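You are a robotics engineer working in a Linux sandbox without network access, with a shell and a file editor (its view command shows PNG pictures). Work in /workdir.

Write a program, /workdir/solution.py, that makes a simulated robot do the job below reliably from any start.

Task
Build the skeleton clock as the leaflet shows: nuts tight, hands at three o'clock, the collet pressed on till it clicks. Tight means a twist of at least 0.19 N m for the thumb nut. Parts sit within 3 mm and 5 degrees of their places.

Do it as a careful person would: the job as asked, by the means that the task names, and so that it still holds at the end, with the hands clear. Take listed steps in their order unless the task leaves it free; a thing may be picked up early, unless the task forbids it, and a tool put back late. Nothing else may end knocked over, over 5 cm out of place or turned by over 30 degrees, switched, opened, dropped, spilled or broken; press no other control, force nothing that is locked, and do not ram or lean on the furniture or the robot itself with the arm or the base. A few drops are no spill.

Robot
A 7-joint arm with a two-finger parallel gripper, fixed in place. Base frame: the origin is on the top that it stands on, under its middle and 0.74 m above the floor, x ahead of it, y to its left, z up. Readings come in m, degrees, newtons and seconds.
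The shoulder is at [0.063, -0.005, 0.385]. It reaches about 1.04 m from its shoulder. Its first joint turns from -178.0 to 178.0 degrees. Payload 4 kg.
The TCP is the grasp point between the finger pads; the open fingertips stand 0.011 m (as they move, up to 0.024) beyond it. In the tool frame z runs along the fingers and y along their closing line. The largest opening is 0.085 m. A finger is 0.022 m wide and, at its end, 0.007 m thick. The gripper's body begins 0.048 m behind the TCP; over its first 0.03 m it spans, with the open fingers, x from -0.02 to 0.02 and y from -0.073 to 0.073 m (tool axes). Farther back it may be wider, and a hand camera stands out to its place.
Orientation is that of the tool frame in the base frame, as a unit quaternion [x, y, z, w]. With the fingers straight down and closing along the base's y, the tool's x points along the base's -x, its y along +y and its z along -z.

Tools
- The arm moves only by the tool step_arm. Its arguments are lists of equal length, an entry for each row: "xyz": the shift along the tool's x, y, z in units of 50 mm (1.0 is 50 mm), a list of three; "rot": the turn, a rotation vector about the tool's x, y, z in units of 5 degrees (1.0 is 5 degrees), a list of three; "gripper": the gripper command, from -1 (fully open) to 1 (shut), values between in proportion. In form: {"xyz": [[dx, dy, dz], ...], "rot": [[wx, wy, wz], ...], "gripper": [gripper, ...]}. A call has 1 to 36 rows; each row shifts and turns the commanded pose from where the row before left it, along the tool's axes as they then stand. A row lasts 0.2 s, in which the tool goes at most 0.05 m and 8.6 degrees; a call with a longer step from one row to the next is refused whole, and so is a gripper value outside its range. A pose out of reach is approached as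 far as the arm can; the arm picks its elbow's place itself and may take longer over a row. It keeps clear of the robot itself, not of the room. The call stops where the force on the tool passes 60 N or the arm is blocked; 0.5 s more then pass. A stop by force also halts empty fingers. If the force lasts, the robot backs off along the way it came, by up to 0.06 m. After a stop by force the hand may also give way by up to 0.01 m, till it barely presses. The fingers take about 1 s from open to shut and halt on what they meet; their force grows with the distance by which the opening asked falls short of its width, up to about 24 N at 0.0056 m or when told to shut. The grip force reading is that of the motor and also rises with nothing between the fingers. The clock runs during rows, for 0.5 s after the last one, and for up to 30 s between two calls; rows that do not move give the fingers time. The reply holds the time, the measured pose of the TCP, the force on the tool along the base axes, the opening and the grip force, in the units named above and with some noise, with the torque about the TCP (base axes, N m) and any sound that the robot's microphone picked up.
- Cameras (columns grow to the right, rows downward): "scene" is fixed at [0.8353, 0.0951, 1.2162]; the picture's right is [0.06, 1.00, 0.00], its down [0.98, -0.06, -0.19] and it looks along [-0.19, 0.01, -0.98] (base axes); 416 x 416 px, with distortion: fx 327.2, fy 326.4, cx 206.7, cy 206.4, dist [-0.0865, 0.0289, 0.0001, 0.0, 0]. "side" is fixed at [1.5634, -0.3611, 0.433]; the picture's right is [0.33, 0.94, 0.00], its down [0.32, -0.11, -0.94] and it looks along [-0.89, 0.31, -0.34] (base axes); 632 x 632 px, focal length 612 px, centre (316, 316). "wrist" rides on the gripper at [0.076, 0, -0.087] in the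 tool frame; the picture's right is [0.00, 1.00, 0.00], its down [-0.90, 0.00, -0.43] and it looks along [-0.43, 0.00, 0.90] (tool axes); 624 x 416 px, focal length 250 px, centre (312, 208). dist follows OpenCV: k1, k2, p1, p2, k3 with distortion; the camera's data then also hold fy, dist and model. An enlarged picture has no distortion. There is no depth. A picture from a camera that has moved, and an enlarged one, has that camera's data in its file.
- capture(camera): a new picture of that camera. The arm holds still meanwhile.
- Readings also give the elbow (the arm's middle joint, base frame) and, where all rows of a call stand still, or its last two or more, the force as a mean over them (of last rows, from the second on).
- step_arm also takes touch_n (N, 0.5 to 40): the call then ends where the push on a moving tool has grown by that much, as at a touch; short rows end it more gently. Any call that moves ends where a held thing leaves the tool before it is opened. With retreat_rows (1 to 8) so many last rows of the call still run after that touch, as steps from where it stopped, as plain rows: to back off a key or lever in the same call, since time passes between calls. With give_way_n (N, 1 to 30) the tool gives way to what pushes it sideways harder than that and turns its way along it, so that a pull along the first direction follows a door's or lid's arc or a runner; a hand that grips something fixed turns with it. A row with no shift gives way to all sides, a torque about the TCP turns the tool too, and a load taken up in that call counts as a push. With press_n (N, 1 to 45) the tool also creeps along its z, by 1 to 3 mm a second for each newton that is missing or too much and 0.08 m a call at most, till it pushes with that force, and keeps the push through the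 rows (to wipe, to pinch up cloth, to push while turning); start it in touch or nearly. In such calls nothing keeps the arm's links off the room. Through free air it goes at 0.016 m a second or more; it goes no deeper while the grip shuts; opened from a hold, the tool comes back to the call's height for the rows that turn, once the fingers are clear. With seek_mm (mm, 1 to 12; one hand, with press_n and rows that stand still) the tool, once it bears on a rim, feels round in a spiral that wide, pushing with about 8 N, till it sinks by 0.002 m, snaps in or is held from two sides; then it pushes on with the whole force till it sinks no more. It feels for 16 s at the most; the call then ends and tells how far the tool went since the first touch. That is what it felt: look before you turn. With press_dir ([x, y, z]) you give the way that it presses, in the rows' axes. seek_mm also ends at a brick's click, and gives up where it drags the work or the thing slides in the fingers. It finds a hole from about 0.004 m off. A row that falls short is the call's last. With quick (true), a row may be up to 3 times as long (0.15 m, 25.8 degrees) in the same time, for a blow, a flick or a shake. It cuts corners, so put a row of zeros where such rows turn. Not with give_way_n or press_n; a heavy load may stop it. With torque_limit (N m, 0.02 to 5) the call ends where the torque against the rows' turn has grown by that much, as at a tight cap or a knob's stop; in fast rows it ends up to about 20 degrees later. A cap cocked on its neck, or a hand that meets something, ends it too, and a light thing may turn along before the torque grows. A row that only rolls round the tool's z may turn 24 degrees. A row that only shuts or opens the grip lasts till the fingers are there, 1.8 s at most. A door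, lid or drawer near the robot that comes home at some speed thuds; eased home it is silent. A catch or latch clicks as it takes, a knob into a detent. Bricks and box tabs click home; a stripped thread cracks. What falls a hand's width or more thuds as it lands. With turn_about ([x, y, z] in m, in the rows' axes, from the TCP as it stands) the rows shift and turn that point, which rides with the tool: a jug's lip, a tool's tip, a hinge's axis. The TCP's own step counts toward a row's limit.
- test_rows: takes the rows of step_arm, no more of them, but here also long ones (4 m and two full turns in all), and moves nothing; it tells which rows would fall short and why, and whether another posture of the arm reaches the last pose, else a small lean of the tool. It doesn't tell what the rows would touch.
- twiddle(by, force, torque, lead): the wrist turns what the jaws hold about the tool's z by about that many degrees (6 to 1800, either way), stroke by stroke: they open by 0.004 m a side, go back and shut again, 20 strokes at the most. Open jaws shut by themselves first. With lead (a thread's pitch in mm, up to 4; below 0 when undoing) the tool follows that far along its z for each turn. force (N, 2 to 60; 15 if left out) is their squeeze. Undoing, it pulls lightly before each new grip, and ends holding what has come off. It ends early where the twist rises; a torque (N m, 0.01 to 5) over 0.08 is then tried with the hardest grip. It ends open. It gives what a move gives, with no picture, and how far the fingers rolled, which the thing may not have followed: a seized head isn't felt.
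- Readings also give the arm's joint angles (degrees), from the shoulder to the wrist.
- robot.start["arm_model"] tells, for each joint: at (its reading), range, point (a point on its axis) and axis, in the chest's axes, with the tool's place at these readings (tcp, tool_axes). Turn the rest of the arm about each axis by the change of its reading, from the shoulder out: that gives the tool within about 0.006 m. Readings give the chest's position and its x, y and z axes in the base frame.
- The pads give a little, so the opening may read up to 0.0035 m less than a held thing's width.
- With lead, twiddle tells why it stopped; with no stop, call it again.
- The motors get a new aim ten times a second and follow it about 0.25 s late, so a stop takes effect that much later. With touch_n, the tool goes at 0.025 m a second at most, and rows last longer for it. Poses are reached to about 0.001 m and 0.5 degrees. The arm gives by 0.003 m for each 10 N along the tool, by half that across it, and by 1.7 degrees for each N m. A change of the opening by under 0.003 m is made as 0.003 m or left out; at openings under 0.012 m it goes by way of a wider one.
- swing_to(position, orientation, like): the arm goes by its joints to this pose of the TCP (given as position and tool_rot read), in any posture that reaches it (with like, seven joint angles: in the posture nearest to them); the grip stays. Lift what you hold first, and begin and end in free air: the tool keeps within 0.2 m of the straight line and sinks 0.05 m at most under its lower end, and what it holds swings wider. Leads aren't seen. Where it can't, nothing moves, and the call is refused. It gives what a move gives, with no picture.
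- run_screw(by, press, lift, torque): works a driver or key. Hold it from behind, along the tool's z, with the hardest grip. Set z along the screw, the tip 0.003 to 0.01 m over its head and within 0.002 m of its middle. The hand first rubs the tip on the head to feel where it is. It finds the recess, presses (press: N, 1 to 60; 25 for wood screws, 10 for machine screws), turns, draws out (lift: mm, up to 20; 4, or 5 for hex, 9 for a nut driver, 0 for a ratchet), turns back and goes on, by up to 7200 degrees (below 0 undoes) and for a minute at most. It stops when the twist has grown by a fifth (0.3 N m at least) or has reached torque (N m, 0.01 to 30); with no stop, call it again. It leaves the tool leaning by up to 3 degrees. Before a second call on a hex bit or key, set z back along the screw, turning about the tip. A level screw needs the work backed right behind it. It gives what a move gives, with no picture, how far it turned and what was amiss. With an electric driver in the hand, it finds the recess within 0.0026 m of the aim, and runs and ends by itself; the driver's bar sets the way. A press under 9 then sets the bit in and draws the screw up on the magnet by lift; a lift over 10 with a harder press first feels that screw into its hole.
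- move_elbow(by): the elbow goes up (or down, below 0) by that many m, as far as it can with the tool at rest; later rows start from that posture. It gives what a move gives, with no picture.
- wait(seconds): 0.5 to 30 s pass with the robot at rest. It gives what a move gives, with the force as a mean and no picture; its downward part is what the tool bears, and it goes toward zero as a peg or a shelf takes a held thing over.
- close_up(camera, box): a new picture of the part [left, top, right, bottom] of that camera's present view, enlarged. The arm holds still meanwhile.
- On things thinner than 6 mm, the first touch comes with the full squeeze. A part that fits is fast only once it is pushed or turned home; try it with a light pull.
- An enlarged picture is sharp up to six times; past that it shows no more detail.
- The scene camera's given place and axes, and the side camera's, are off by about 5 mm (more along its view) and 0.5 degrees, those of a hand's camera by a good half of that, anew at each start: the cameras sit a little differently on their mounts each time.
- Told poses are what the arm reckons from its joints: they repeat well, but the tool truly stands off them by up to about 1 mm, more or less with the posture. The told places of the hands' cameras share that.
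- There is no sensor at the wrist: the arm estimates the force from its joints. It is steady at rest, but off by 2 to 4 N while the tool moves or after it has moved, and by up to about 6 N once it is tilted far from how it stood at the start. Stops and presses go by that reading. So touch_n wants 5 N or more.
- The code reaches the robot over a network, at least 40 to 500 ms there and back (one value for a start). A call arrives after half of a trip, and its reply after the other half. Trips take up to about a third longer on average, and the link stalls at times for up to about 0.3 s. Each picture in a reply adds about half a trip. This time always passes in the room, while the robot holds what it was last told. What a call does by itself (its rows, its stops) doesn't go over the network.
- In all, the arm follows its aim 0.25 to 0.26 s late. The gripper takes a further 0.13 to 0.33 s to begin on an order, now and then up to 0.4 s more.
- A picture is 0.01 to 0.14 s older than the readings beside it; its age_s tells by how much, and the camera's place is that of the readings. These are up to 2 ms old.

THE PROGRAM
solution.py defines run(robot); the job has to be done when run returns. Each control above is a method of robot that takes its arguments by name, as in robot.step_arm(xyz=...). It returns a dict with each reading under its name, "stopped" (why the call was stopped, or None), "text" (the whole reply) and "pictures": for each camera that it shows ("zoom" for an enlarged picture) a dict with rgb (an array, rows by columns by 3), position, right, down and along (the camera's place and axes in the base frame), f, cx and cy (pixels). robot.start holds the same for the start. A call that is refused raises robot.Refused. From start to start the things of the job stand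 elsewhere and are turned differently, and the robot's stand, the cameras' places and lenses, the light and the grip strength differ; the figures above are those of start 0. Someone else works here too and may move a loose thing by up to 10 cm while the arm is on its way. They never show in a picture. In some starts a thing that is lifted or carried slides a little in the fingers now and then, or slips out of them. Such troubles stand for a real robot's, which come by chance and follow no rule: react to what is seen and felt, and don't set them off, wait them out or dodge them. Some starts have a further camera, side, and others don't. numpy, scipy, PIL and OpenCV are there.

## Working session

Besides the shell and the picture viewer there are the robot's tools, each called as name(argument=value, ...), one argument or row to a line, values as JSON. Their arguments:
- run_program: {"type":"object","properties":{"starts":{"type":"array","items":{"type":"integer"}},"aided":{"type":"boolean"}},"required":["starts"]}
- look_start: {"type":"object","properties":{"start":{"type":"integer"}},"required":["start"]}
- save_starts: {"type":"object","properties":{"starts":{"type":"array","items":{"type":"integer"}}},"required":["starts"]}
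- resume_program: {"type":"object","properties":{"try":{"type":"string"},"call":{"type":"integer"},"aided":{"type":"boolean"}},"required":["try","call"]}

Start 0 reads:
time_s: 0.0
position: [0.4543, 0.2976, 0.3711]
tool_rot: [0.0, 1.0, 0.0, 0.0]
ft_force: [0.0, 0.0, 0.0]
moment: [0.0, 0.0, 0.0]
grip_width: 0.0851
grip_force: 0.2
joint angles: [31.3, 27.3, -9.0, 77.6, 4.2, 75.5, 139.7]
elbow: [0.227, 0.0949, 0.759]
chest position: [0.0002, 0.0001, 0.3848]
chest axes: [[1.0, 0.0004, 0.0], [-0.0004, 1.0, 0.0], [0.0, 0.0, 1.0]]
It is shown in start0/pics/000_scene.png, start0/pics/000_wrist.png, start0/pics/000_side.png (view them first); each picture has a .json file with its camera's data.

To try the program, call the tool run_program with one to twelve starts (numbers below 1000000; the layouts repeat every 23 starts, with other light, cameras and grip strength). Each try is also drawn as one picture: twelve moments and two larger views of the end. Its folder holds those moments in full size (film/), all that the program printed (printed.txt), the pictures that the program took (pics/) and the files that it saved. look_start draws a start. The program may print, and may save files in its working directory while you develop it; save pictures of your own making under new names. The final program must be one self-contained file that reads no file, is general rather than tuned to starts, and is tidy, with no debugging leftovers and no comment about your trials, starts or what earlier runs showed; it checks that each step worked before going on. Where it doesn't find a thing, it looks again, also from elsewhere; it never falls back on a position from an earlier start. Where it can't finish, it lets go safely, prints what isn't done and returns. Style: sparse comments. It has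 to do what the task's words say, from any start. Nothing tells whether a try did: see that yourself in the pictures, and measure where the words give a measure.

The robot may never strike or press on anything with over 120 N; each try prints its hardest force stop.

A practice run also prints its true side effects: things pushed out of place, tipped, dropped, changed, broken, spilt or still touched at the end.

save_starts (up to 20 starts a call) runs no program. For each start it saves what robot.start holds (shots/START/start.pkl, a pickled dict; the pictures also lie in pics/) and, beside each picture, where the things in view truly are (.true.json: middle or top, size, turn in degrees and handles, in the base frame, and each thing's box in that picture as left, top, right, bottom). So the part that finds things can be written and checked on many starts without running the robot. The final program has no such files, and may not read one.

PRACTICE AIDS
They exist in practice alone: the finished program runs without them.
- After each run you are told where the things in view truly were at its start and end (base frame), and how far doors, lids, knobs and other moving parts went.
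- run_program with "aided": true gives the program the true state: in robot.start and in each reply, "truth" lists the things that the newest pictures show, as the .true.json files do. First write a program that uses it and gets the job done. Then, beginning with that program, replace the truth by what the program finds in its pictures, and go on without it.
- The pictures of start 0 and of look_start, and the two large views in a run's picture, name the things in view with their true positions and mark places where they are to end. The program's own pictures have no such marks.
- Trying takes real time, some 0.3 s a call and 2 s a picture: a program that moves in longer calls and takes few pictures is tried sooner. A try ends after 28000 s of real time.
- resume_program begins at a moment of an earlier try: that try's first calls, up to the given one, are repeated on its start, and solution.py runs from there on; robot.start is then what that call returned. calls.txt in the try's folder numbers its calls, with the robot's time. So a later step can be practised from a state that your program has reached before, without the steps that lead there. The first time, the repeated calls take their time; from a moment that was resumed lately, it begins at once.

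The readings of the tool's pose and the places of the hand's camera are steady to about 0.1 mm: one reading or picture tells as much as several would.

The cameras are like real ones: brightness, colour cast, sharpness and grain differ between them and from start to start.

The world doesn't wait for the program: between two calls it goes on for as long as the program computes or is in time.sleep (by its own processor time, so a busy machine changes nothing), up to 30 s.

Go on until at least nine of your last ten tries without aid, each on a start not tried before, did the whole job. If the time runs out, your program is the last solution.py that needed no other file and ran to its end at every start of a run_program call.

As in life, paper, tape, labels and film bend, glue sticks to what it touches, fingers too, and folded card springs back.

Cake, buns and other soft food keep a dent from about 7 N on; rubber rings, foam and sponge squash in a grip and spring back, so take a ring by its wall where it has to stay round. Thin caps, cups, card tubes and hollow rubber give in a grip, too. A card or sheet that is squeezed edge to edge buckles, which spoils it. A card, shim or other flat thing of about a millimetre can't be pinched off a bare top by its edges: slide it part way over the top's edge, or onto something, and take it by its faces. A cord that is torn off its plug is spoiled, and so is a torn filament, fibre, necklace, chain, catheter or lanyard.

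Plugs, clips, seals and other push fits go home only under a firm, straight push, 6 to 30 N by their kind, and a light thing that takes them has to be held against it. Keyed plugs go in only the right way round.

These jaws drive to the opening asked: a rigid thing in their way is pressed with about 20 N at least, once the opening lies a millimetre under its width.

```bash
cd /workdir && ls -laR . | head -50 && cat start0/pics/*.json && nproc && free -g && python3 -c "import cv2, scipy, numpy; print(cv2.__version__, scipy.__version__, numpy.__version__)"
```

```text
.:
total 16
drwxr-xr-x  4 agent agent 4096 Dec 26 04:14 .
drwxr-xr-x 22 root  root  4096 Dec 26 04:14 ..
drwxr-xr-x  2 agent agent 4096 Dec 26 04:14 pics
drwxr-xr-x  3 agent agent 4096 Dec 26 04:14 start0

./pics:
total 8
drwxr-xr-x 2 agent agent 4096 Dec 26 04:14 .
drwxr-xr-x 4 agent agent 4096 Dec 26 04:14 ..

./start0:
total 12
drwxr-xr-x 3 agent agent 4096 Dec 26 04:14 .
drwxr-xr-x 4 agent agent 4096 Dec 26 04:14 ..
drwxr-xr-x 2 agent agent 4096 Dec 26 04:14 pics

./start0/pics:
total 1232
drwxr-xr-x 2 agent agent   4096 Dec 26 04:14 .
drwxr-xr-x 3 agent agent   4096 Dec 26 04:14 ..
-rw-r--r-- 1 agent agent    270 Jan  1  1970 000_scene.json
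-rw-r--r-- 1 agent agent 282191 Jan  1  1970 000_scene.png
-rw-r--r-- 1 agent agent    195 Jan  1  1970 000_side.json
-rw-r--r-- 1 agent agent 597039 Jan  1  1970 000_side.png
-rw-r--r-- 1 agent agent    196 Jan  1  1970 000_wrist.json
-rw-r--r-- 1 agent agent 360297 Jan  1  1970 000_wrist.png
{"position": [0.8353, 0.0951, 1.2162], "right": [0.0625, 0.998, 0.0], "down": [0.9794, -0.0613, -0.1925], "along": [-0.1921, 0.012, -0.9813], "f": 327.2, "cx": 206.7, "cy": 206.4, "fy": 326.4, "dist": [-0.0865, 0.0289, 0.0001, 0.0, 0], "model": "radial", "age_s": 0.126}{"position": [1.5634, -0.3611, 0.433], "right": [0.3345, 0.9424, 0.0], "down": [0.3184, -0.113, -0.9412], "along": [-0.887, 0.3148, -0.3379], "f": 612.0, "cx": 316.0, "cy": 316.0, "age_s": 0.128}{"position": [0.3774, 0.298, 0.4579], "right": [-0.0006, 1.0, -0.0004], "down": [0.9026, 0.0008, 0.4305], "along": [0.4305, -0.0001, -0.9026], "f": 250.5, "cx": 312.0, "cy": 208.0, "age_s": 0.127}2
               total        used        free      shared  buff/cache   available
Mem:               3           0           3           0           0           3
Swap:              0           0           0
4.12.0 1.16.1 2.3.5
```

View /workdir/start0/pics/000_scene.png

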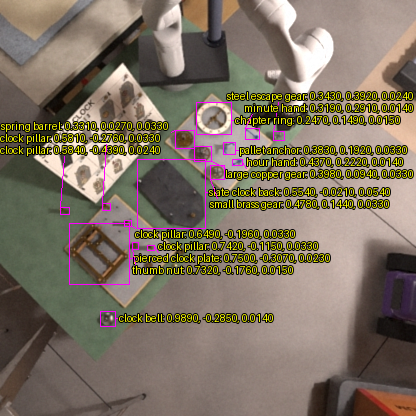

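View /workdir/start0/pics/000_wrist.png

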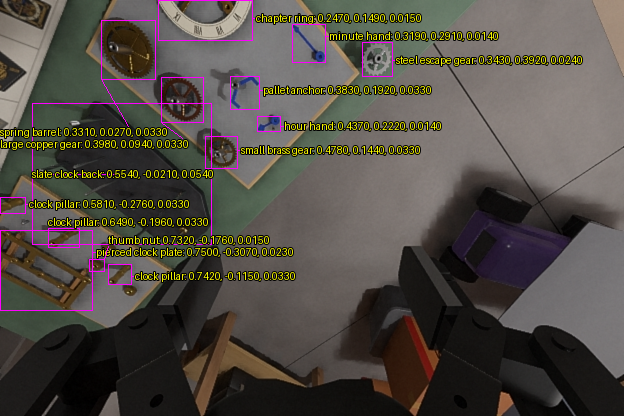

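View /workdir/start0/pics/000_side.png

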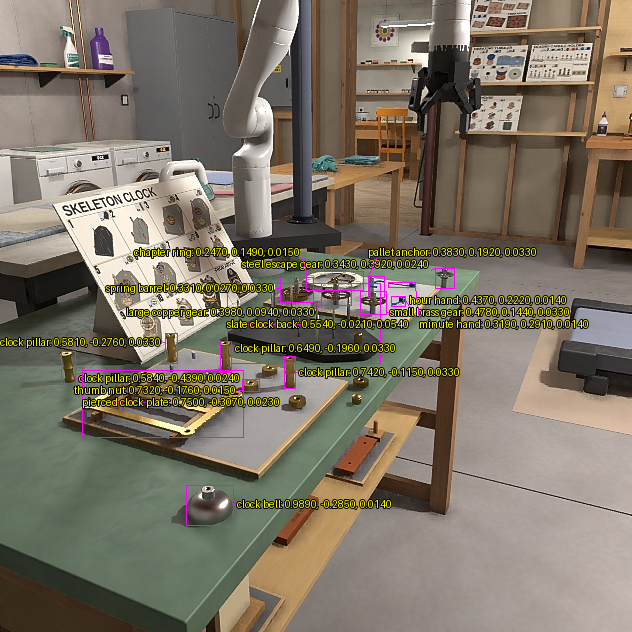

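save_starts(
  starts=[0,1,2,3,4,5,6,7,8,9,10,11,12,13,14,15,16,17,18,19],
)

```text
shots/0: start.pkl, pics/000_scene.true.json, pics/000_wrist.true.json, pics/000_side.true.json
shots/1: start.pkl, pics/000_scene.true.json, pics/000_wrist.true.json, pics/000_side.true.json
shots/2: start.pkl, pics/000_scene.true.json, pics/000_wrist.true.json, pics/000_side.true.json
shots/3: start.pkl, pics/000_scene.true.json, pics/000_wrist.true.json, pics/000_side.true.json
shots/4: start.pkl, pics/000_scene.true.json, pics/000_wrist.true.json, pics/000_side.true.json
shots/5: start.pkl, pics/000_scene.true.json, pics/000_wrist.true.json, pics/000_side.true.json
shots/6: start.pkl, pics/000_scene.true.json, pics/000_wrist.true.json, pics/000_side.true.json
shots/7: start.pkl, pics/000_scene.true.json, pics/000_wrist.true.json, pics/000_side.true.json
shots/8: start.pkl, pics/000_scene.true.json, pics/000_wrist.true.json, pics/000_side.true.json
shots/9: start.pkl, pics/000_scene.true.json, pics/000_wrist.true.json, pics/000_side.true.json
shots/10: start.pkl, pics/000_scene.true.json, pics/000_wrist.true.json, pics/000_side.true.json
shots/11: start.pkl, pics/000_scene.true.json, pics/000_wrist.true.json, pics/000_side.true.json
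shots/12: start.pkl, pics/000_scene.true.json, pics/000_wrist.true.json, pics/000_side.true.json
shots/13: start.pkl, pics/000_scene.true.json, pics/000_wrist.true.json, pics/000_side.true.json
shots/14: start.pkl, pics/000_scene.true.json, pics/000_wrist.true.json, pics/000_side.true.json
shots/15: start.pkl, pics/000_scene.true.json, pics/000_wrist.true.json, pics/000_side.true.json
shots/16: start.pkl, pics/000_scene.true.json, pics/000_wrist.true.json, pics/000_side.true.json
shots/17: start.pkl, pics/000_scene.true.json, pics/000_wrist.true.json, pics/000_side.true.json
shots/18: start.pkl, pics/000_scene.true.json, pics/000_wrist.true.json, pics/000_side.true.json
shots/19: start.pkl, pics/000_scene.true.json, pics/000_wrist.true.json, pics/000_side.true.json
```

```bash
cd /workdir && ls shots/0 shots/0/pics; cat shots/0/pics/000_scene.true.json; echo; python3 -c "
import pickle
d=pickle.load(open('shots/0/start.pkl','rb'))
for k,v in d.items():
    if k=='pictures':
        for c,p in v.items(): print(c,{a:(b.shape if a=='rgb' else b) for a,b in p.items()})
    else: print(k,v)
"
```

```text
shots/0:
pics
start.pkl

shots/0/pics:
000_scene.json
000_scene.png
000_scene.true.json
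000_side.json
000_side.png
000_side.true.json
000_wrist.json
000_wrist.png
000_wrist.true.json
{"time_s": 0.0, "things": [{"name": "slate clock back", "centre": [0.554, -0.021, 0.054], "size": [0.152, 0.273, 0.108], "yaw": -50.0, "tilt": 0, "foot_top_z": [0.0, 0.108], "box": [137, 159, 205, 228]}, {"name": "clock pillar", "centre": [0.584, -0.439, 0.024], "size": [0.015, 0.015, 0.048], "yaw": -165.0, "tilt": 0, "foot_top_z": [0.0, 0.048], "box": [60, 207, 69, 214]}, {"name": "clock pillar", "centre": [0.649, -0.196, 0.033], "size": [0.015, 0.015, 0.048], "yaw": 81.0, "tilt": 0, "foot_top_z": [0.009, 0.057], "box": [124, 220, 131, 226]}, {"name": "clock pillar", "centre": [0.581, -0.276, 0.033], "size": [0.015, 0.015, 0.048], "yaw": 97.0, "tilt": 0, "foot_top_z": [0.009, 0.057], "box": [102, 203, 110, 210]}, {"name": "clock pillar", "centre": [0.742, -0.115, 0.033], "size": [0.015, 0.015, 0.048], "yaw": 7.0, "tilt": 0, "foot_top_z": [0.009, 0.057], "box": [147, 245, 154, 250]}, {"name": "spring barrel", "centre": [0.331, 0.027, 0.033], "size": [0.07, 0.07, 0.047], "yaw": 135.0, "tilt": 0, "foot_top_z": [0.009, 0.056], "box": [175, 130, 194, 148]}, {"name": "large copper gear", "centre": [0.398, 0.094, 0.033], "size": [0.06, 0.06, 0.047], "yaw": 135.0, "tilt": 0, "foot_top_z": [0.009, 0.056], "box": [194, 146, 211, 161]}, {"name": "small brass gear", "centre": [0.478, 0.144, 0.033], "size": [0.05, 0.05, 0.047], "yaw": -124.0, "tilt": 0, "foot_top_z": [0.009, 0.056], "box": [210, 165, 224, 179]}, {"name": "steel escape gear", "centre": [0.343, 0.392, 0.024], "size": [0.04, 0.04, 0.047], "yaw": -3.0, "tilt": 0, "foot_top_z": [0.0, 0.047], "box": [273, 131, 284, 140]}, {"name": "pallet anchor", "centre": [0.383, 0.192, 0.033], "size": [0.051, 0.028, 0.047], "yaw": 135.0, "tilt":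 0, "foot_top_z": [0.009, 0.056], "box": [223, 142, 235, 154]}, {"name": "pierced clock plate", "centre": [0.75, -0.307, 0.023], "size": [0.135, 0.189, 0.004], "yaw": 135.0, "tilt": 0, "foot_top_z": [0.021, 0.025], "box": [69, 223, 129, 284]}, {"name": "clock bell", "centre": [0.989, -0.285, 0.014], "size": [0.052, 0.052, 0.028], "yaw": 8.0, "tilt": 0, "foot_top_z": [0.0, 0.028], "box": [100, 311, 115, 326]}, {"name": "chapter ring", "centre": [0.247, 0.149, 0.015], "size": [0.138, 0.138, 0.011], "yaw": 135.0, "tilt": 0, "foot_top_z": [0.009, 0.02], "box": [196, 102, 231, 134]}, {"name": "hour hand", "centre": [0.437, 0.222, 0.014], "size": [0.014, 0.045, 0.01], "yaw": -154.0, "tilt": 0, "foot_top_z": [0.009, 0.019], "box": [232, 159, 242, 165]}, {"name": "minute hand", "centre": [0.319, 0.291, 0.014], "size": [0.014, 0.067, 0.01], "yaw": 135.0, "tilt": 0, "foot_top_z": [0.009, 0.019], "box": [245, 128, 259, 139]}, {"name": "thumb nut", "centre": [0.732, -0.176, 0.015], "size": [0.025, 0.025, 0.012], "yaw": -45.0, "tilt": 0, "foot_top_z": [0.009, 0.021], "box": [132, 242, 138, 249]}]}
stopped None
text time_s: 0.0
position: [0.4543, 0.2976, 0.3711]
tool_rot: [0.0, 1.0, 0.0, 0.0]
ft_force: [0.0, 0.0, 0.0]
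moment: [0.0, 0.0, 0.0]
grip_width: 0.0851
grip_force: 0.2
joint angles: [31.3, 27.3, -9.0, 77.6, 4.2, 75.5, 139.7]
elbow: [0.227, 0.0949, 0.759]
chest position: [0.0002, 0.0001, 0.3848]
chest axes: [[1.0, 0.0004, 0.0], [-0.0004, 1.0, 0.0], [0.0, 0.0, 1.0]]
time_s 0.0
position [0.4543, 0.2976, 0.3711]
tool_rot [0.0, 1.0, 0.0, 0.0]
ft_force [0.0, 0.0, 0.0]
moment [0.0, 0.0, 0.0]
grip_width 0.0851
grip_force 0.2
joint angles [31.3, 27.3, -9.0, 77.6, 4.2, 75.5, 139.7]
elbow [0.227, 0.0949, 0.759]
chest position [0.0002, 0.0001, 0.3848]
chest axes [[1.0, 0.0004, 0.0], [-0.0004, 1.0, 0.0], [0.0, 0.0, 1.0]]
scene {'position': array([0.8353, 0.0951, 1.2162]), 'right': array([0.0625, 0.998 , 0.    ]), 'down': array([ 0.9794, -0.0613, -0.1925]), 'along': array([-0.1921,  0.012 , -0.9813]), 'f': 327.2, 'cx': 206.7, 'cy': 206.4, 'fy': 326.4, 'dist': array([-0.0865,  0.0289,  0.0001,  0.    ,  0.    ]), 'model': 'radial', 'age_s': 0.126, 'rgb': (416, 416, 3)}
wrist {'position': array([0.3774, 0.298 , 0.4579]), 'right': array([-6.e-04,  1.e+00, -4.e-04]), 'down': array([9.026e-01, 8.000e-04, 4.305e-01]), 'along': array([ 4.305e-01, -1.000e-04, -9.026e-01]), 'f': 250.5, 'cx': 312.0, 'cy': 208.0, 'age_s': 0.127, 'rgb': (416, 624, 3)}
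side {'position': array([ 1.5634, -0.3611,  0.433 ]), 'right': array([0.3345, 0.9424, 0.    ]), 'down': array([ 0.3184, -0.113 , -0.9412]), 'along': array([-0.887 ,  0.3148, -0.3379]), 'f': 612.0, 'cx': 316.0, 'cy': 316.0, 'age_s': 0.128, 'rgb': (632, 632, 3)}
arm_model {'at': [31.33, 27.29, -8.96, 77.57, 4.24, 75.51, 139.65], 'range': [[-175.0, 175.0], [-126.0, 126.0], [-175.0, 175.0], [2.0, 145.0], [-175.0, 175.0], [-117.0, 117.0], [-175.0, 175.0]], 'point': [[0.06, 0.0, -0.1283], [0.0628, -0.0046, 0.0], [0.1485, 0.0401, 0.187], [0.2268, 0.0952, 0.3744], [0.3765, 0.2308, 0.3226], [0.4545, 0.2974, 0.296], [0.4543, 0.2974, 0.1285]], 'axis': [[0.0, 0.0, 1.0], [-0.52, 0.8541, 0.0], [-0.3916, -0.2384, -0.8887], [-0.6319, 0.7718, 0.0714], [-0.7375, -0.627, 0.2509], [-0.6478, 0.7618, -0.0002], [0.0005, 0.0006, 1.0]], 'slides': [False, False, False, False, False, False, False], 'tcp': [0.4543, 0.2973, -0.0135], 'tool_axes': [[-1.0, -0.0005, 0.0005], [-0.0005, 1.0, -0.0006], [-0.0005, -0.0006, -1.0]]}
```

save_starts(
  starts=[20,21,22,23,24,25,26,27,28,29,30,31,32,33,34,35,36,37,38,39],
)

```text
shots/20: start.pkl, pics/000_scene.true.json, pics/000_wrist.true.json, pics/000_side.true.json
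shots/21: start.pkl, pics/000_scene.true.json, pics/000_wrist.true.json, pics/000_side.true.json
shots/22: start.pkl, pics/000_scene.true.json, pics/000_wrist.true.json, pics/000_side.true.json
shots/23: start.pkl, pics/000_scene.true.json, pics/000_wrist.true.json, pics/000_side.true.json
shots/24: start.pkl, pics/000_scene.true.json, pics/000_wrist.true.json, pics/000_side.true.json
shots/25: start.pkl, pics/000_scene.true.json, pics/000_wrist.true.json, pics/000_side.true.json
shots/26: start.pkl, pics/000_scene.true.json, pics/000_wrist.true.json, pics/000_side.true.json
shots/27: start.pkl, pics/000_scene.true.json, pics/000_wrist.true.json, pics/000_side.true.json
shots/28: start.pkl, pics/000_scene.true.json, pics/000_wrist.true.json, pics/000_side.true.json
shots/29: start.pkl, pics/000_scene.true.json, pics/000_wrist.true.json, pics/000_side.true.json
shots/30: start.pkl, pics/000_scene.true.json, pics/000_wrist.true.json, pics/000_side.true.json
shots/31: start.pkl, pics/000_scene.true.json, pics/000_wrist.true.json, pics/000_side.true.json
shots/32: start.pkl, pics/000_scene.true.json, pics/000_wrist.true.json, pics/000_side.true.json
shots/33: start.pkl, pics/000_scene.true.json, pics/000_wrist.true.json, pics/000_side.true.json
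shots/34: start.pkl, pics/000_scene.true.json, pics/000_wrist.true.json, pics/000_side.true.json
shots/35: start.pkl, pics/000_scene.true.json, pics/000_wrist.true.json, pics/000_side.true.json
shots/36: start.pkl, pics/000_scene.true.json, pics/000_wrist.true.json, pics/000_side.true.json
shots/37: start.pkl, pics/000_scene.true.json, pics/000_wrist.true.json, pics/000_side.true.json
shots/38: start.pkl, pics/000_scene.true.json, pics/000_wrist.true.json, pics/000_side.true.json
shots/39: start.pkl, pics/000_scene.true.json, pics/000_wrist.true.json, pics/000_side.true.json
```

```bash
cd /workdir && mkdir -p tmp && python3 -c "
import pickle, cv2, numpy as np
for cam,name in (('scene','scene'),('side','side')):
  ims=[]
  for s in range(23):
    d=pickle.load(open(f'shots/{s}/start.pkl','rb'))
    if cam not in d: print(s,'no',cam); continue
    im=d[cam]['rgb'][:,:,::-1].copy()
    print(s,cam,im.shape,d[cam]['position'],d[cam]['along'],d[cam]['f'],d['position'],d['tool_rot'], d['wrist']['f'],d['wrist']['rgb'].shape,d['wrist'].get('dist'))
    im=cv2.resize(im,(416,416))
    cv2.putText(im,str(s),(5,25),0,0.8,(0,255,255),2)
    ims.append(im)
  while len(ims)%12: ims.append(np.zeros_like(ims[0]))
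  for k in range(len(ims)//12):
    cv2.imwrite(f'tmp/all_{name}{k}.png',np.vstack([np.hstack(ims[k*12+r*4:k*12+r*4+4]) for r in range(3)]))
"
```

```text
0 no scene
1 no scene
2 no scene
3 no scene
4 no scene
5 no scene
6 no scene
7 no scene
8 no scene
9 no scene
10 no scene
11 no scene
12 no scene
13 no scene
14 no scene
15 no scene
16 no scene
17 no scene
18 no scene
19 no scene
20 no scene
21 no scene
22 no scene
0 no side
1 no side
2 no side
3 no side
4 no side
5 no side
6 no side
7 no side
8 no side
9 no side
10 no side
11 no side
12 no side
13 no side
14 no side
15 no side
16 no side
17 no side
18 no side
19 no side
20 no side
21 no side
22 no side
```

View /workdir/tmp/all_scene0.png

```text
The path /workdir/tmp/all_scene0.png does not exist. Please provide a valid path.
```

View /workdir/tmp/all_scene1.png

```text
The path /workdir/tmp/all_scene1.png does not exist. Please provide a valid path.
```

```bash
cd /workdir && python3 -c "
import pickle, cv2, numpy as np
np.set_printoptions(precision=3,suppress=True)
for cam,name in (('scene','scene'),('side','side')):
  ims=[]
  for s in range(23):
    D=pickle.load(open(f'shots/{s}/start.pkl','rb'));d=D['pictures']
    if cam not in d: print(s,'no',cam); continue
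    im=d[cam]['rgb'][:,:,::-1].copy()
    print(s,cam,im.shape,d[cam]['position'],d[cam]['along'],d[cam]['f'],*((D['position'],D['tool_rot'], d['wrist']['f'],d['wrist']['rgb'].shape,d['wrist'].get('dist')) if cam=='scene' else ()))
    im=cv2.resize(im,(416,416))
    cv2.putText(im,str(s),(5,25),0,0.8,(0,255,255),2)
    ims.append(im)
  while len(ims)%12: ims.append(np.zeros_like(ims[0]))
  for k in range(len(ims)//12):
    cv2.imwrite(f'tmp/all_{name}{k}.png',np.vstack([np.hstack(ims[k*12+r*4:k*12+r*4+4]) for r in range(3)]))
"
```

```text
0 scene (416, 416, 3) [0.835 0.095 1.216] [-0.192  0.012 -0.981] 327.2 [0.4543, 0.2976, 0.3711] [0.0, 1.0, 0.0, 0.0] 250.5 (416, 624, 3) None
1 scene (416, 416, 3) [ 0.827 -0.31   1.478] [-0.167  0.148 -0.975] 504.8 [0.4936, 0.1552, 0.3435] [0.0, 1.0, 0.001, 0.002] 250.5 (416, 624, 3) None
2 scene (416, 416, 3) [ 0.782 -0.303  1.103] [-0.263  0.224 -0.938] 380.2 [0.3689, -0.3094, 0.3233] [-0.001, 1.0, 0.0, 0.0] 250.5 (416, 624, 3) None
3 scene (416, 416, 3) [0.999 0.246 1.385] [-0.339 -0.111 -0.934] 439.2 [0.4872, 0.0156, 0.3606] [-0.001, 1.0, 0.001, 0.0] 250.5 (416, 624, 3) None
4 scene (416, 416, 3) [ 0.707 -0.416  1.089] [-0.16   0.352 -0.922] 428.1 [0.3884, -0.3761, 0.3471] [-0.001, 1.0, 0.001, 0.0] 250.5 (416, 624, 3) None
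5 scene (416, 416, 3) [ 0.746 -0.179  1.183] [-0.108  0.095 -0.99 ] 386.1 [0.4375, 0.1431, 0.3743] [-0.001, 1.0, 0.0, 0.001] 250.5 (416, 624, 3) None
6 scene (416, 416, 3) [ 0.848 -0.293  1.428] [-0.258  0.211 -0.943] 504.8 [0.5429, 0.0209, 0.3166] [0.0, 1.0, 0.0, 0.001] 250.5 (416, 624, 3) None
7 scene (416, 416, 3) [ 0.725 -0.133  1.189] [-0.041  0.01  -0.999] 343.4 [0.4449, 0.3163, 0.3329] [0.001, 1.0, 0.0, -0.001] 250.5 (416, 624, 3) None
8 scene (416, 416, 3) [1.667 0.145 1.007] [-0.738 -0.149 -0.658] 504.8 [0.4998, -0.2141, 0.311] [-0.001, 1.0, -0.001, 0.001] 250.5 (416, 624, 3) None
9 scene (416, 416, 3) [ 0.785 -0.388  1.482] [-0.139  0.164 -0.977] 504.8 [0.4741, -0.1023, 0.3562] [0.001, 1.0, 0.001, 0.001] 250.5 (416, 624, 3) None
10 scene (416, 416, 3) [ 0.797 -0.369  1.146] [-0.214  0.223 -0.951] 407.9 [0.3737, -0.3708, 0.3319] [-0.002, 1.0, 0.0, 0.0] 250.5 (416, 624, 3) None
11 scene (416, 416, 3) [ 0.902 -0.07   1.151] [-0.159  0.03  -0.987] 343.4 [0.5084, -0.1919, 0.3434] [0.0, 1.0, 0.0, 0.001] 250.5 (416, 624, 3) None
12 scene (416, 416, 3) [ 0.565 -0.344  1.074] [ 0.04   0.314 -0.949] 347.0 [0.564, 0.1806, 0.3636] [0.0, 1.0, 0.0, -0.001] 250.5 (416, 624, 3) None
13 scene (416, 416, 3) [ 0.926 -0.009  1.122] [-0.219  0.003 -0.976] 335.8 [0.507, -0.1955, 0.3123] [0.0, 1.0, 0.0, 0.0] 250.5 (416, 624, 3) None
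14 scene (416, 416, 3) [ 0.941 -0.025  1.157] [-0.313  0.029 -0.949] 401.3 [0.4862, -0.241, 0.3496] [0.001, 1.0, 0.0, -0.001] 250.5 (416, 624, 3) None
15 scene (416, 416, 3) [ 1.007 -0.19   1.436] [-0.281  0.146 -0.949] 503.7 [0.4088, -0.358, 0.3436] [0.0, 1.0, 0.0, 0.0] 250.5 (416, 624, 3) None
16 scene (416, 416, 3) [ 0.776 -0.439  1.474] [-0.075  0.337 -0.939] 443.5 [0.3514, 0.2963, 0.3543] [-0.001, 1.0, 0.0, 0.0] 250.5 (416, 624, 3) None
17 scene (416, 416, 3) [0.789 0.099 1.154] [-0.262  0.058 -0.963] 348.2 [0.2619, 0.3784, 0.3619] [0.001, 1.0, 0.001, 0.001] 250.5 (416, 624, 3) None
18 scene (416, 416, 3) [ 1.125 -0.155  1.498] [-0.262  0.033 -0.965] 504.8 [0.4596, -0.0093, 0.3861] [0.0, 1.0, 0.001, 0.0] 250.5 (416, 624, 3) None
19 scene (416, 416, 3) [ 0.883 -0.275  1.129] [-0.217  0.277 -0.936] 320.3 [0.5195, 0.1815, 0.3093] [0.0, 1.0, 0.0, 0.0] 250.5 (416, 624, 3) None
20 scene (416, 416, 3) [ 0.865 -0.103  1.101] [-0.197 -0.002 -0.981] 354.7 [0.4448, -0.3125, 0.2877] [0.001, 1.0, 0.0, 0.0] 250.5 (416, 624, 3) None
21 scene (416, 416, 3) [ 0.682 -0.389  1.149] [-0.075  0.201 -0.977] 395.3 [0.4393, 0.1351, 0.3707] [0.0, 1.0, 0.0, 0.0] 250.5 (416, 624, 3) None
22 scene (416, 416, 3) [ 0.519 -0.066  1.134] [ 0.076  0.066 -0.995] 313.6 [0.3959, 0.3276, 0.3678] [0.0, 1.0, 0.0, 0.0] 250.5 (416, 624, 3) None
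0 side (632, 632, 3) [ 1.563 -0.361  0.433] [-0.887  0.315 -0.338] 612.0
1 side (632, 632, 3) [ 1.476 -0.096  0.587] [-0.884  0.05  -0.464] 599.2
2 side (632, 632, 3) [ 0.217 -1.23   0.741] [ 0.188  0.851 -0.491] 868.2
3 side (632, 632, 3) [ 1.414 -0.235  0.426] [-0.902  0.247 -0.354] 654.5
4 side (632, 632, 3) [ 0.109 -1.283  0.432] [ 0.335  0.91  -0.243] 868.2
5 side (632, 632, 3) [ 0.123 -0.869  0.557] [ 0.441  0.765 -0.47 ] 617.0
6 side (632, 632, 3) [ 0.085 -0.808  0.495] [ 0.399  0.814 -0.423] 736.3
7 side (632, 632, 3) [ 1.547 -0.02   0.405] [-0.954 -0.029 -0.297] 715.1
8 side (632, 632, 3) [ 0.505 -1.01   0.363] [ 0.103  0.959 -0.263] 585.4
9 side (632, 632, 3) [ 0.625 -1.062  0.546] [-0.039  0.901 -0.431] 630.7
10 side (632, 632, 3) [ 0.085 -1.26   0.742] [ 0.354  0.809 -0.468] 868.2
11 side (632, 632, 3) [ 0.4   -1.022  0.403] [ 0.196  0.926 -0.323] 588.7
12 side (632, 632, 3) [ 0.312 -0.876  0.45 ] [ 0.217  0.892 -0.396] 676.8
13 side (632, 632, 3) [1.802 0.255 0.665] [-0.897 -0.173 -0.407] 868.2
14 side (632, 632, 3) [ 0.39  -1.052  0.396] [ 0.175  0.941 -0.291] 612.8
15 side (632, 632, 3) [ 0.39  -0.953  0.393] [ 0.133  0.954 -0.269] 679.2
16 side (632, 632, 3) [ 0.536 -1.001  0.379] [ 0.073  0.963 -0.26 ] 565.4
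17 side (632, 632, 3) [ 1.656 -0.394  0.69 ] [-0.83   0.367 -0.42 ] 868.2
18 side (632, 632, 3) [ 0.406 -1.491  0.53 ] [ 0.134  0.949 -0.285] 774.2
19 side (632, 632, 3) [ 1.573 -0.013  0.43 ] [-0.952  0.028 -0.304] 725.1
20 side (632, 632, 3) [ 0.416 -1.072  0.402] [ 0.152  0.946 -0.286] 560.4
21 side (632, 632, 3) [ 0.283 -1.095  0.354] [ 0.283  0.925 -0.252] 598.4
22 side (632, 632, 3) [ 0.338 -0.875  0.354] [ 0.249  0.933 -0.261] 660.8
```

View /workdir/tmp/all_scene0.png

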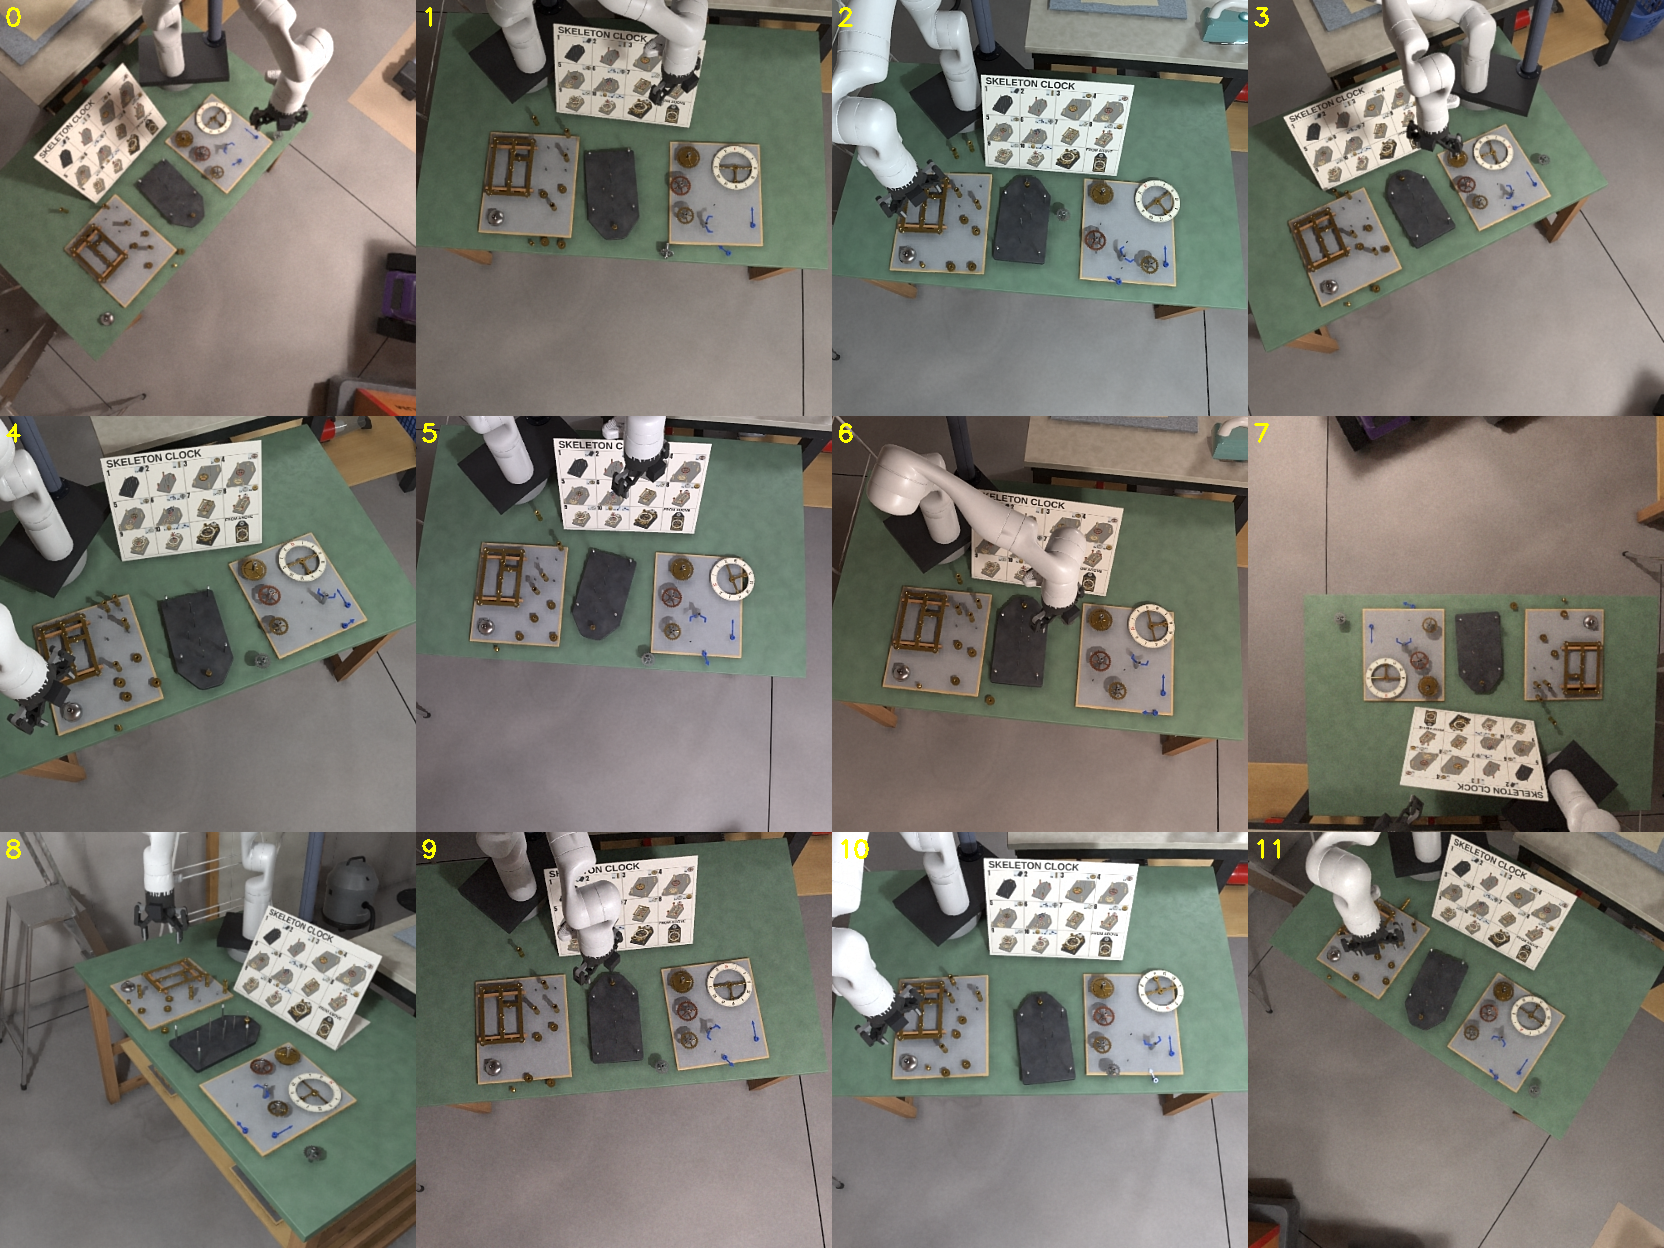

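View /workdir/tmp/all_scene1.png

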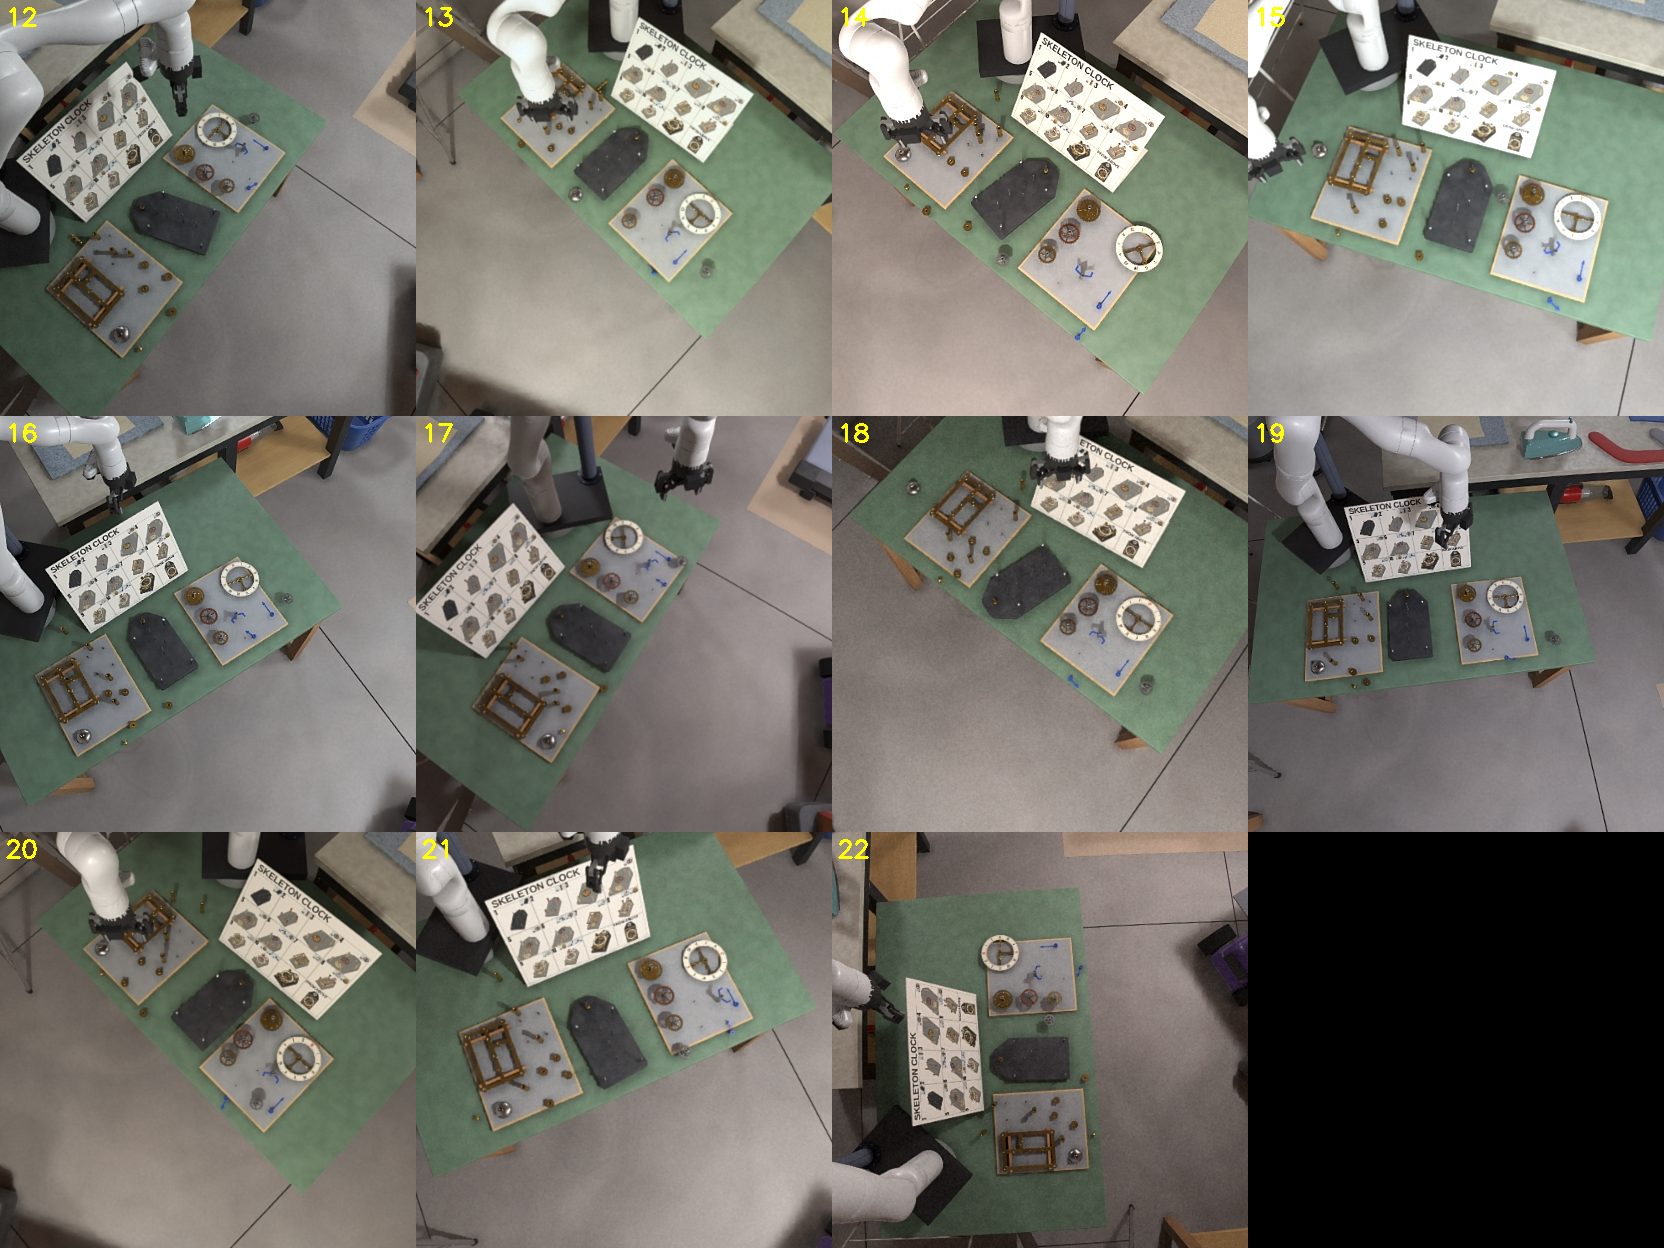

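```bash
cd /workdir && cat > solution.py <<'EOF'
import numpy as np
def run(robot):
    print(robot.start.keys())
    for t in robot.start.get('truth', []): print(t)
    r = robot.close_up(camera='scene', box=[145,20,310,185])
    print(r['text'], r.keys(), {k:(v if k!='rgb' else v.shape) for k,v in r['pictures']['zoom'].items()})
    for b in ([148,22,228,102],[220,22,300,102],[148,80,228,160],[220,80,300,160]):
        robot.close_up(camera='scene', box=b)
    robot.close_up(camera='scene', box=[150,150,270,270])
    robot.close_up(camera='scene', box=[55,140,175,260])
    robot.close_up(camera='scene', box=[240,135,360,255])
    r=robot.capture(camera='wrist')
    print(r['text'], r.keys())
    print(dir(robot))
EOF
```

```text
(no output)
```

run_program(
  starts=[10],
  aided=true,
)

```text
start 10: the program ran to its end; ended at 2 s after 9 calls; force stops 0; side effects: none; picture: runs/003_start10/film.png
truly, at the start (base frame, m): slate clock back middle [0.54, -0.097, 0.054], turned 51.0 degrees; clock pillar middle [0.219, -0.168, 0.033], turned 134.0 degrees; clock pillar middle [0.26, -0.209, 0.033], turned 22.0 degrees; clock pillar middle [0.318, -0.147, 0.033], turned 38.0 degrees; clock pillar middle [0.363, -0.329, 0.033], turned -47.0 degrees; spring barrel middle [0.56, 0.134, 0.033], turned 44.0 degrees; large copper gear middle [0.626, 0.066, 0.033], turned 44.0 degrees; small brass gear middle [0.682, -0.006, 0.033], turned 44.0 degrees; steel escape gear middle [0.753, -0.042, 0.033], turned 72.0 degrees; pallet anchor middle [0.782, 0.099, 0.033], turned -121.0 degrees; pierced clock plate middle [0.221, -0.296, 0.023], turned 47.0 degrees; clock bell middle [0.316, -0.429, 0.023], turned 47.0 degrees; chapter ring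 middle [0.693, 0.255, 0.015], turned -122.0 degrees; hour hand middle [0.844, 0.036, 0.013], turned 69.0 degrees; minute hand middle [0.824, 0.142, 0.014], turned 44.0 degrees; thumb nut middle [0.352, -0.274, 0.015], turned -133.0 degrees
truly, at the end (base frame, m): slate clock back middle [0.54, -0.097, 0.054], turned 51.0 degrees; clock pillar middle [0.219, -0.168, 0.033], turned 134.0 degrees; clock pillar middle [0.26, -0.209, 0.033], turned 22.0 degrees; clock pillar middle [0.318, -0.147, 0.033], turned 38.0 degrees; clock pillar middle [0.363, -0.329, 0.033], turned -47.0 degrees; spring barrel middle [0.56, 0.134, 0.033], turned 44.0 degrees; large copper gear middle [0.626, 0.066, 0.033], turned 44.0 degrees; small brass gear middle [0.682, -0.006, 0.033], turned 44.0 degrees; steel escape gear middle [0.753, -0.042, 0.033], turned 72.0 degrees; pallet anchor middle [0.782, 0.099, 0.033], turned -121.0 degrees; pierced clock plate middle [0.221, -0.296, 0.023], turned 47.0 degrees; clock bell middle [0.316, -0.429, 0.023], turned 47.0 degrees; chapter ring middle [0.693, 0.255, 0.015], turned -122.0 degrees; hour hand middle [0.844, 0.036, 0.013], turned 69.0 degrees; minute hand middle [0.824, 0.142, 0.014], turned 44.0 degrees; thumb nut middle [0.352, -0.274, 0.015], turned -133.0 degrees
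g barrel', 'centre': [0.56, 0.134, 0.033], 'size': [0.07, 0.07, 0.047], 'yaw': 44.0, 'tilt': 0, 'foot_top_z': [0.009, 0.056]}
{'name': 'large copper gear', 'centre': [0.626, 0.066, 0.033], 'size': [0.06, 0.06, 0.047], 'yaw': 44.0, 'tilt': 0, 'foot_top_z': [0.009, 0.056]}
{'name': 'small brass gear', 'centre': [0.682, -0.006, 0.033], 'size': [0.05, 0.05, 0.047], 'yaw': 44.0, 'tilt': 0, 'foot_top_z': [0.009, 0.056]}
{'name': 'steel escape gear', 'centre': [0.753, -0.042, 0.033], 'size': [0.04, 0.04, 0.047], 'yaw': 72.0, 'tilt': 0, 'foot_top_z': [0.009, 0.056]}
{'name': 'pallet anchor', 'centre': [0.782, 0.099, 0.033], 'size': [0.051, 0.028, 0.047], 'yaw': -121.0, 'tilt': 0, 'foot_top_z': [0.009, 0.056]}
{'name': 'pierced clock plate', 'centre': [0.221, -0.296, 0.023], 'size': [0.135, 0.189, 0.004], 'yaw': 47.0, 'tilt': 0, 'foot_top_z': [0.021, 0.025]}
{'name': 'clock bell', 'centre': [0.316, -0.429, 0.023], 'size': [0.052, 0.052, 0.028], 'yaw': 47.0, 'tilt': 0, 'foot_top_z': [0.009, 0.037]}
{'name': 'chapter ring', 'centre': [0.693, 0.255, 0.015], 'size': [0.138, 0.138, 0.011], 'yaw': -122.0, 'tilt': 0, 'foot_top_z': [0.009, 0.02]}
{'name': 'hour hand', 'centre': [0.844, 0.036, 0.013], 'size': [0.014, 0.045, 0.01], 'yaw': 69.0, 'tilt': 23, 'foot_top_z': [-0.001, 0.026]}
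{'name': 'minute hand', 'centre': [0.824, 0.142, 0.014], 'size': [0.014, 0.067, 0.01], 'yaw': 44.0, 'tilt': 0, 'foot_top_z': [0.009, 0.019]}
{'name': 'thumb nut', 'centre': [0.352, -0.274, 0.015], 'size': [0.025, 0.025, 0.012], 'yaw': -133.0, 'tilt': 0, 'foot_top_z': [0.009, 0.021]}
2.45 times; it has an f, cx and cy of its own dict_keys(['stopped', 'text', '2.45 times; it has an f, cx and cy of its own', 'truth', 'pictures']) {'position': array([ 0.7973, -0.3693,  1.1464]), 'right': array([0.7214, 0.6925, 0.    ]), 'down': array([ 0.6585, -0.686 , -0.3095]), 'along': array([-0.2144,  0.2233, -0.9509]), 'f': 999.5, 'cx': 155.5, 'cy': 468.5, 'age_s': 0.032, 'rgb': (416, 416, 3)}
taken dict_keys(['stopped', 'text', 'taken', 'truth', 'pictures'])
['Refused', '__class__', '__delattr__', '__dict__', '__dir__', '__doc__', '__eq__', '__firstlineno__', '__format__', '__ge__', '__getattr__', '__getattribute__', '__getstate__', '__gt__', '__hash__', '__init__', '__init_subclass__', '__le__', '__lt__', '__module__', '__ne__', '__new__', '__reduce__', '__reduce_ex__', '__repr__', '__setattr__', '__sizeof__', '__static_attributes__', '__str__', '__subclasshook__', '__weakref__', '_answer', '_n', 'start']
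```

```bash
cd /workdir && ls -R runs/003_start10; cat runs/003_start10/calls.txt; python3 -c "
import cv2,glob,numpy as np
f=sorted(glob.glob('runs/003_start10/pics/*zoom.png'))
print(f)
ims=[cv2.resize(cv2.imread(x),None,fx=2,fy=2,interpolation=cv2.INTER_CUBIC) for x in f]
cv2.imwrite('tmp/a.png',np.vstack([np.hstack(ims[1:3]),np.hstack(ims[3:5])]))
cv2.imwrite('tmp/b.png',np.vstack([np.hstack([ims[0],ims[5]]),np.hstack(ims[6:8])]))
"
```

```text
runs/003_start10:
calls.txt
film
film.png
pics
printed.txt
solution.py

runs/003_start10/film:
00_0s.png
01_0s.png
02_0s.png
03_0s.png
04_0s.png
05_0s.png
06_2s.png
07_2s.png
08_2s.png
09_2s.png
10_2s.png
11_2s.png

runs/003_start10/pics:
000_scene.json
000_scene.png
000_side.json
000_side.png
000_wrist.json
000_wrist.png
001_zoom.json
001_zoom.png
002_zoom.json
002_zoom.png
003_zoom.json
003_zoom.png
004_zoom.json
004_zoom.png
005_zoom.json
005_zoom.png
006_zoom.json
006_zoom.png
007_zoom.json
007_zoom.png
008_zoom.json
008_zoom.png
009_wrist.json
009_wrist.png
1 0.1 s close_up
2 0.3 s close_up
3 0.6 s close_up
4 0.8 s close_up
5 1.0 s close_up
6 1.2 s close_up
7 1.5 s close_up
8 1.7 s close_up
9 2.1 s capture
['runs/003_start10/pics/001_zoom.png', 'runs/003_start10/pics/002_zoom.png', 'runs/003_start10/pics/003_zoom.png', 'runs/003_start10/pics/004_zoom.png', 'runs/003_start10/pics/005_zoom.png', 'runs/003_start10/pics/006_zoom.png', 'runs/003_start10/pics/007_zoom.png', 'runs/003_start10/pics/008_zoom.png']
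```

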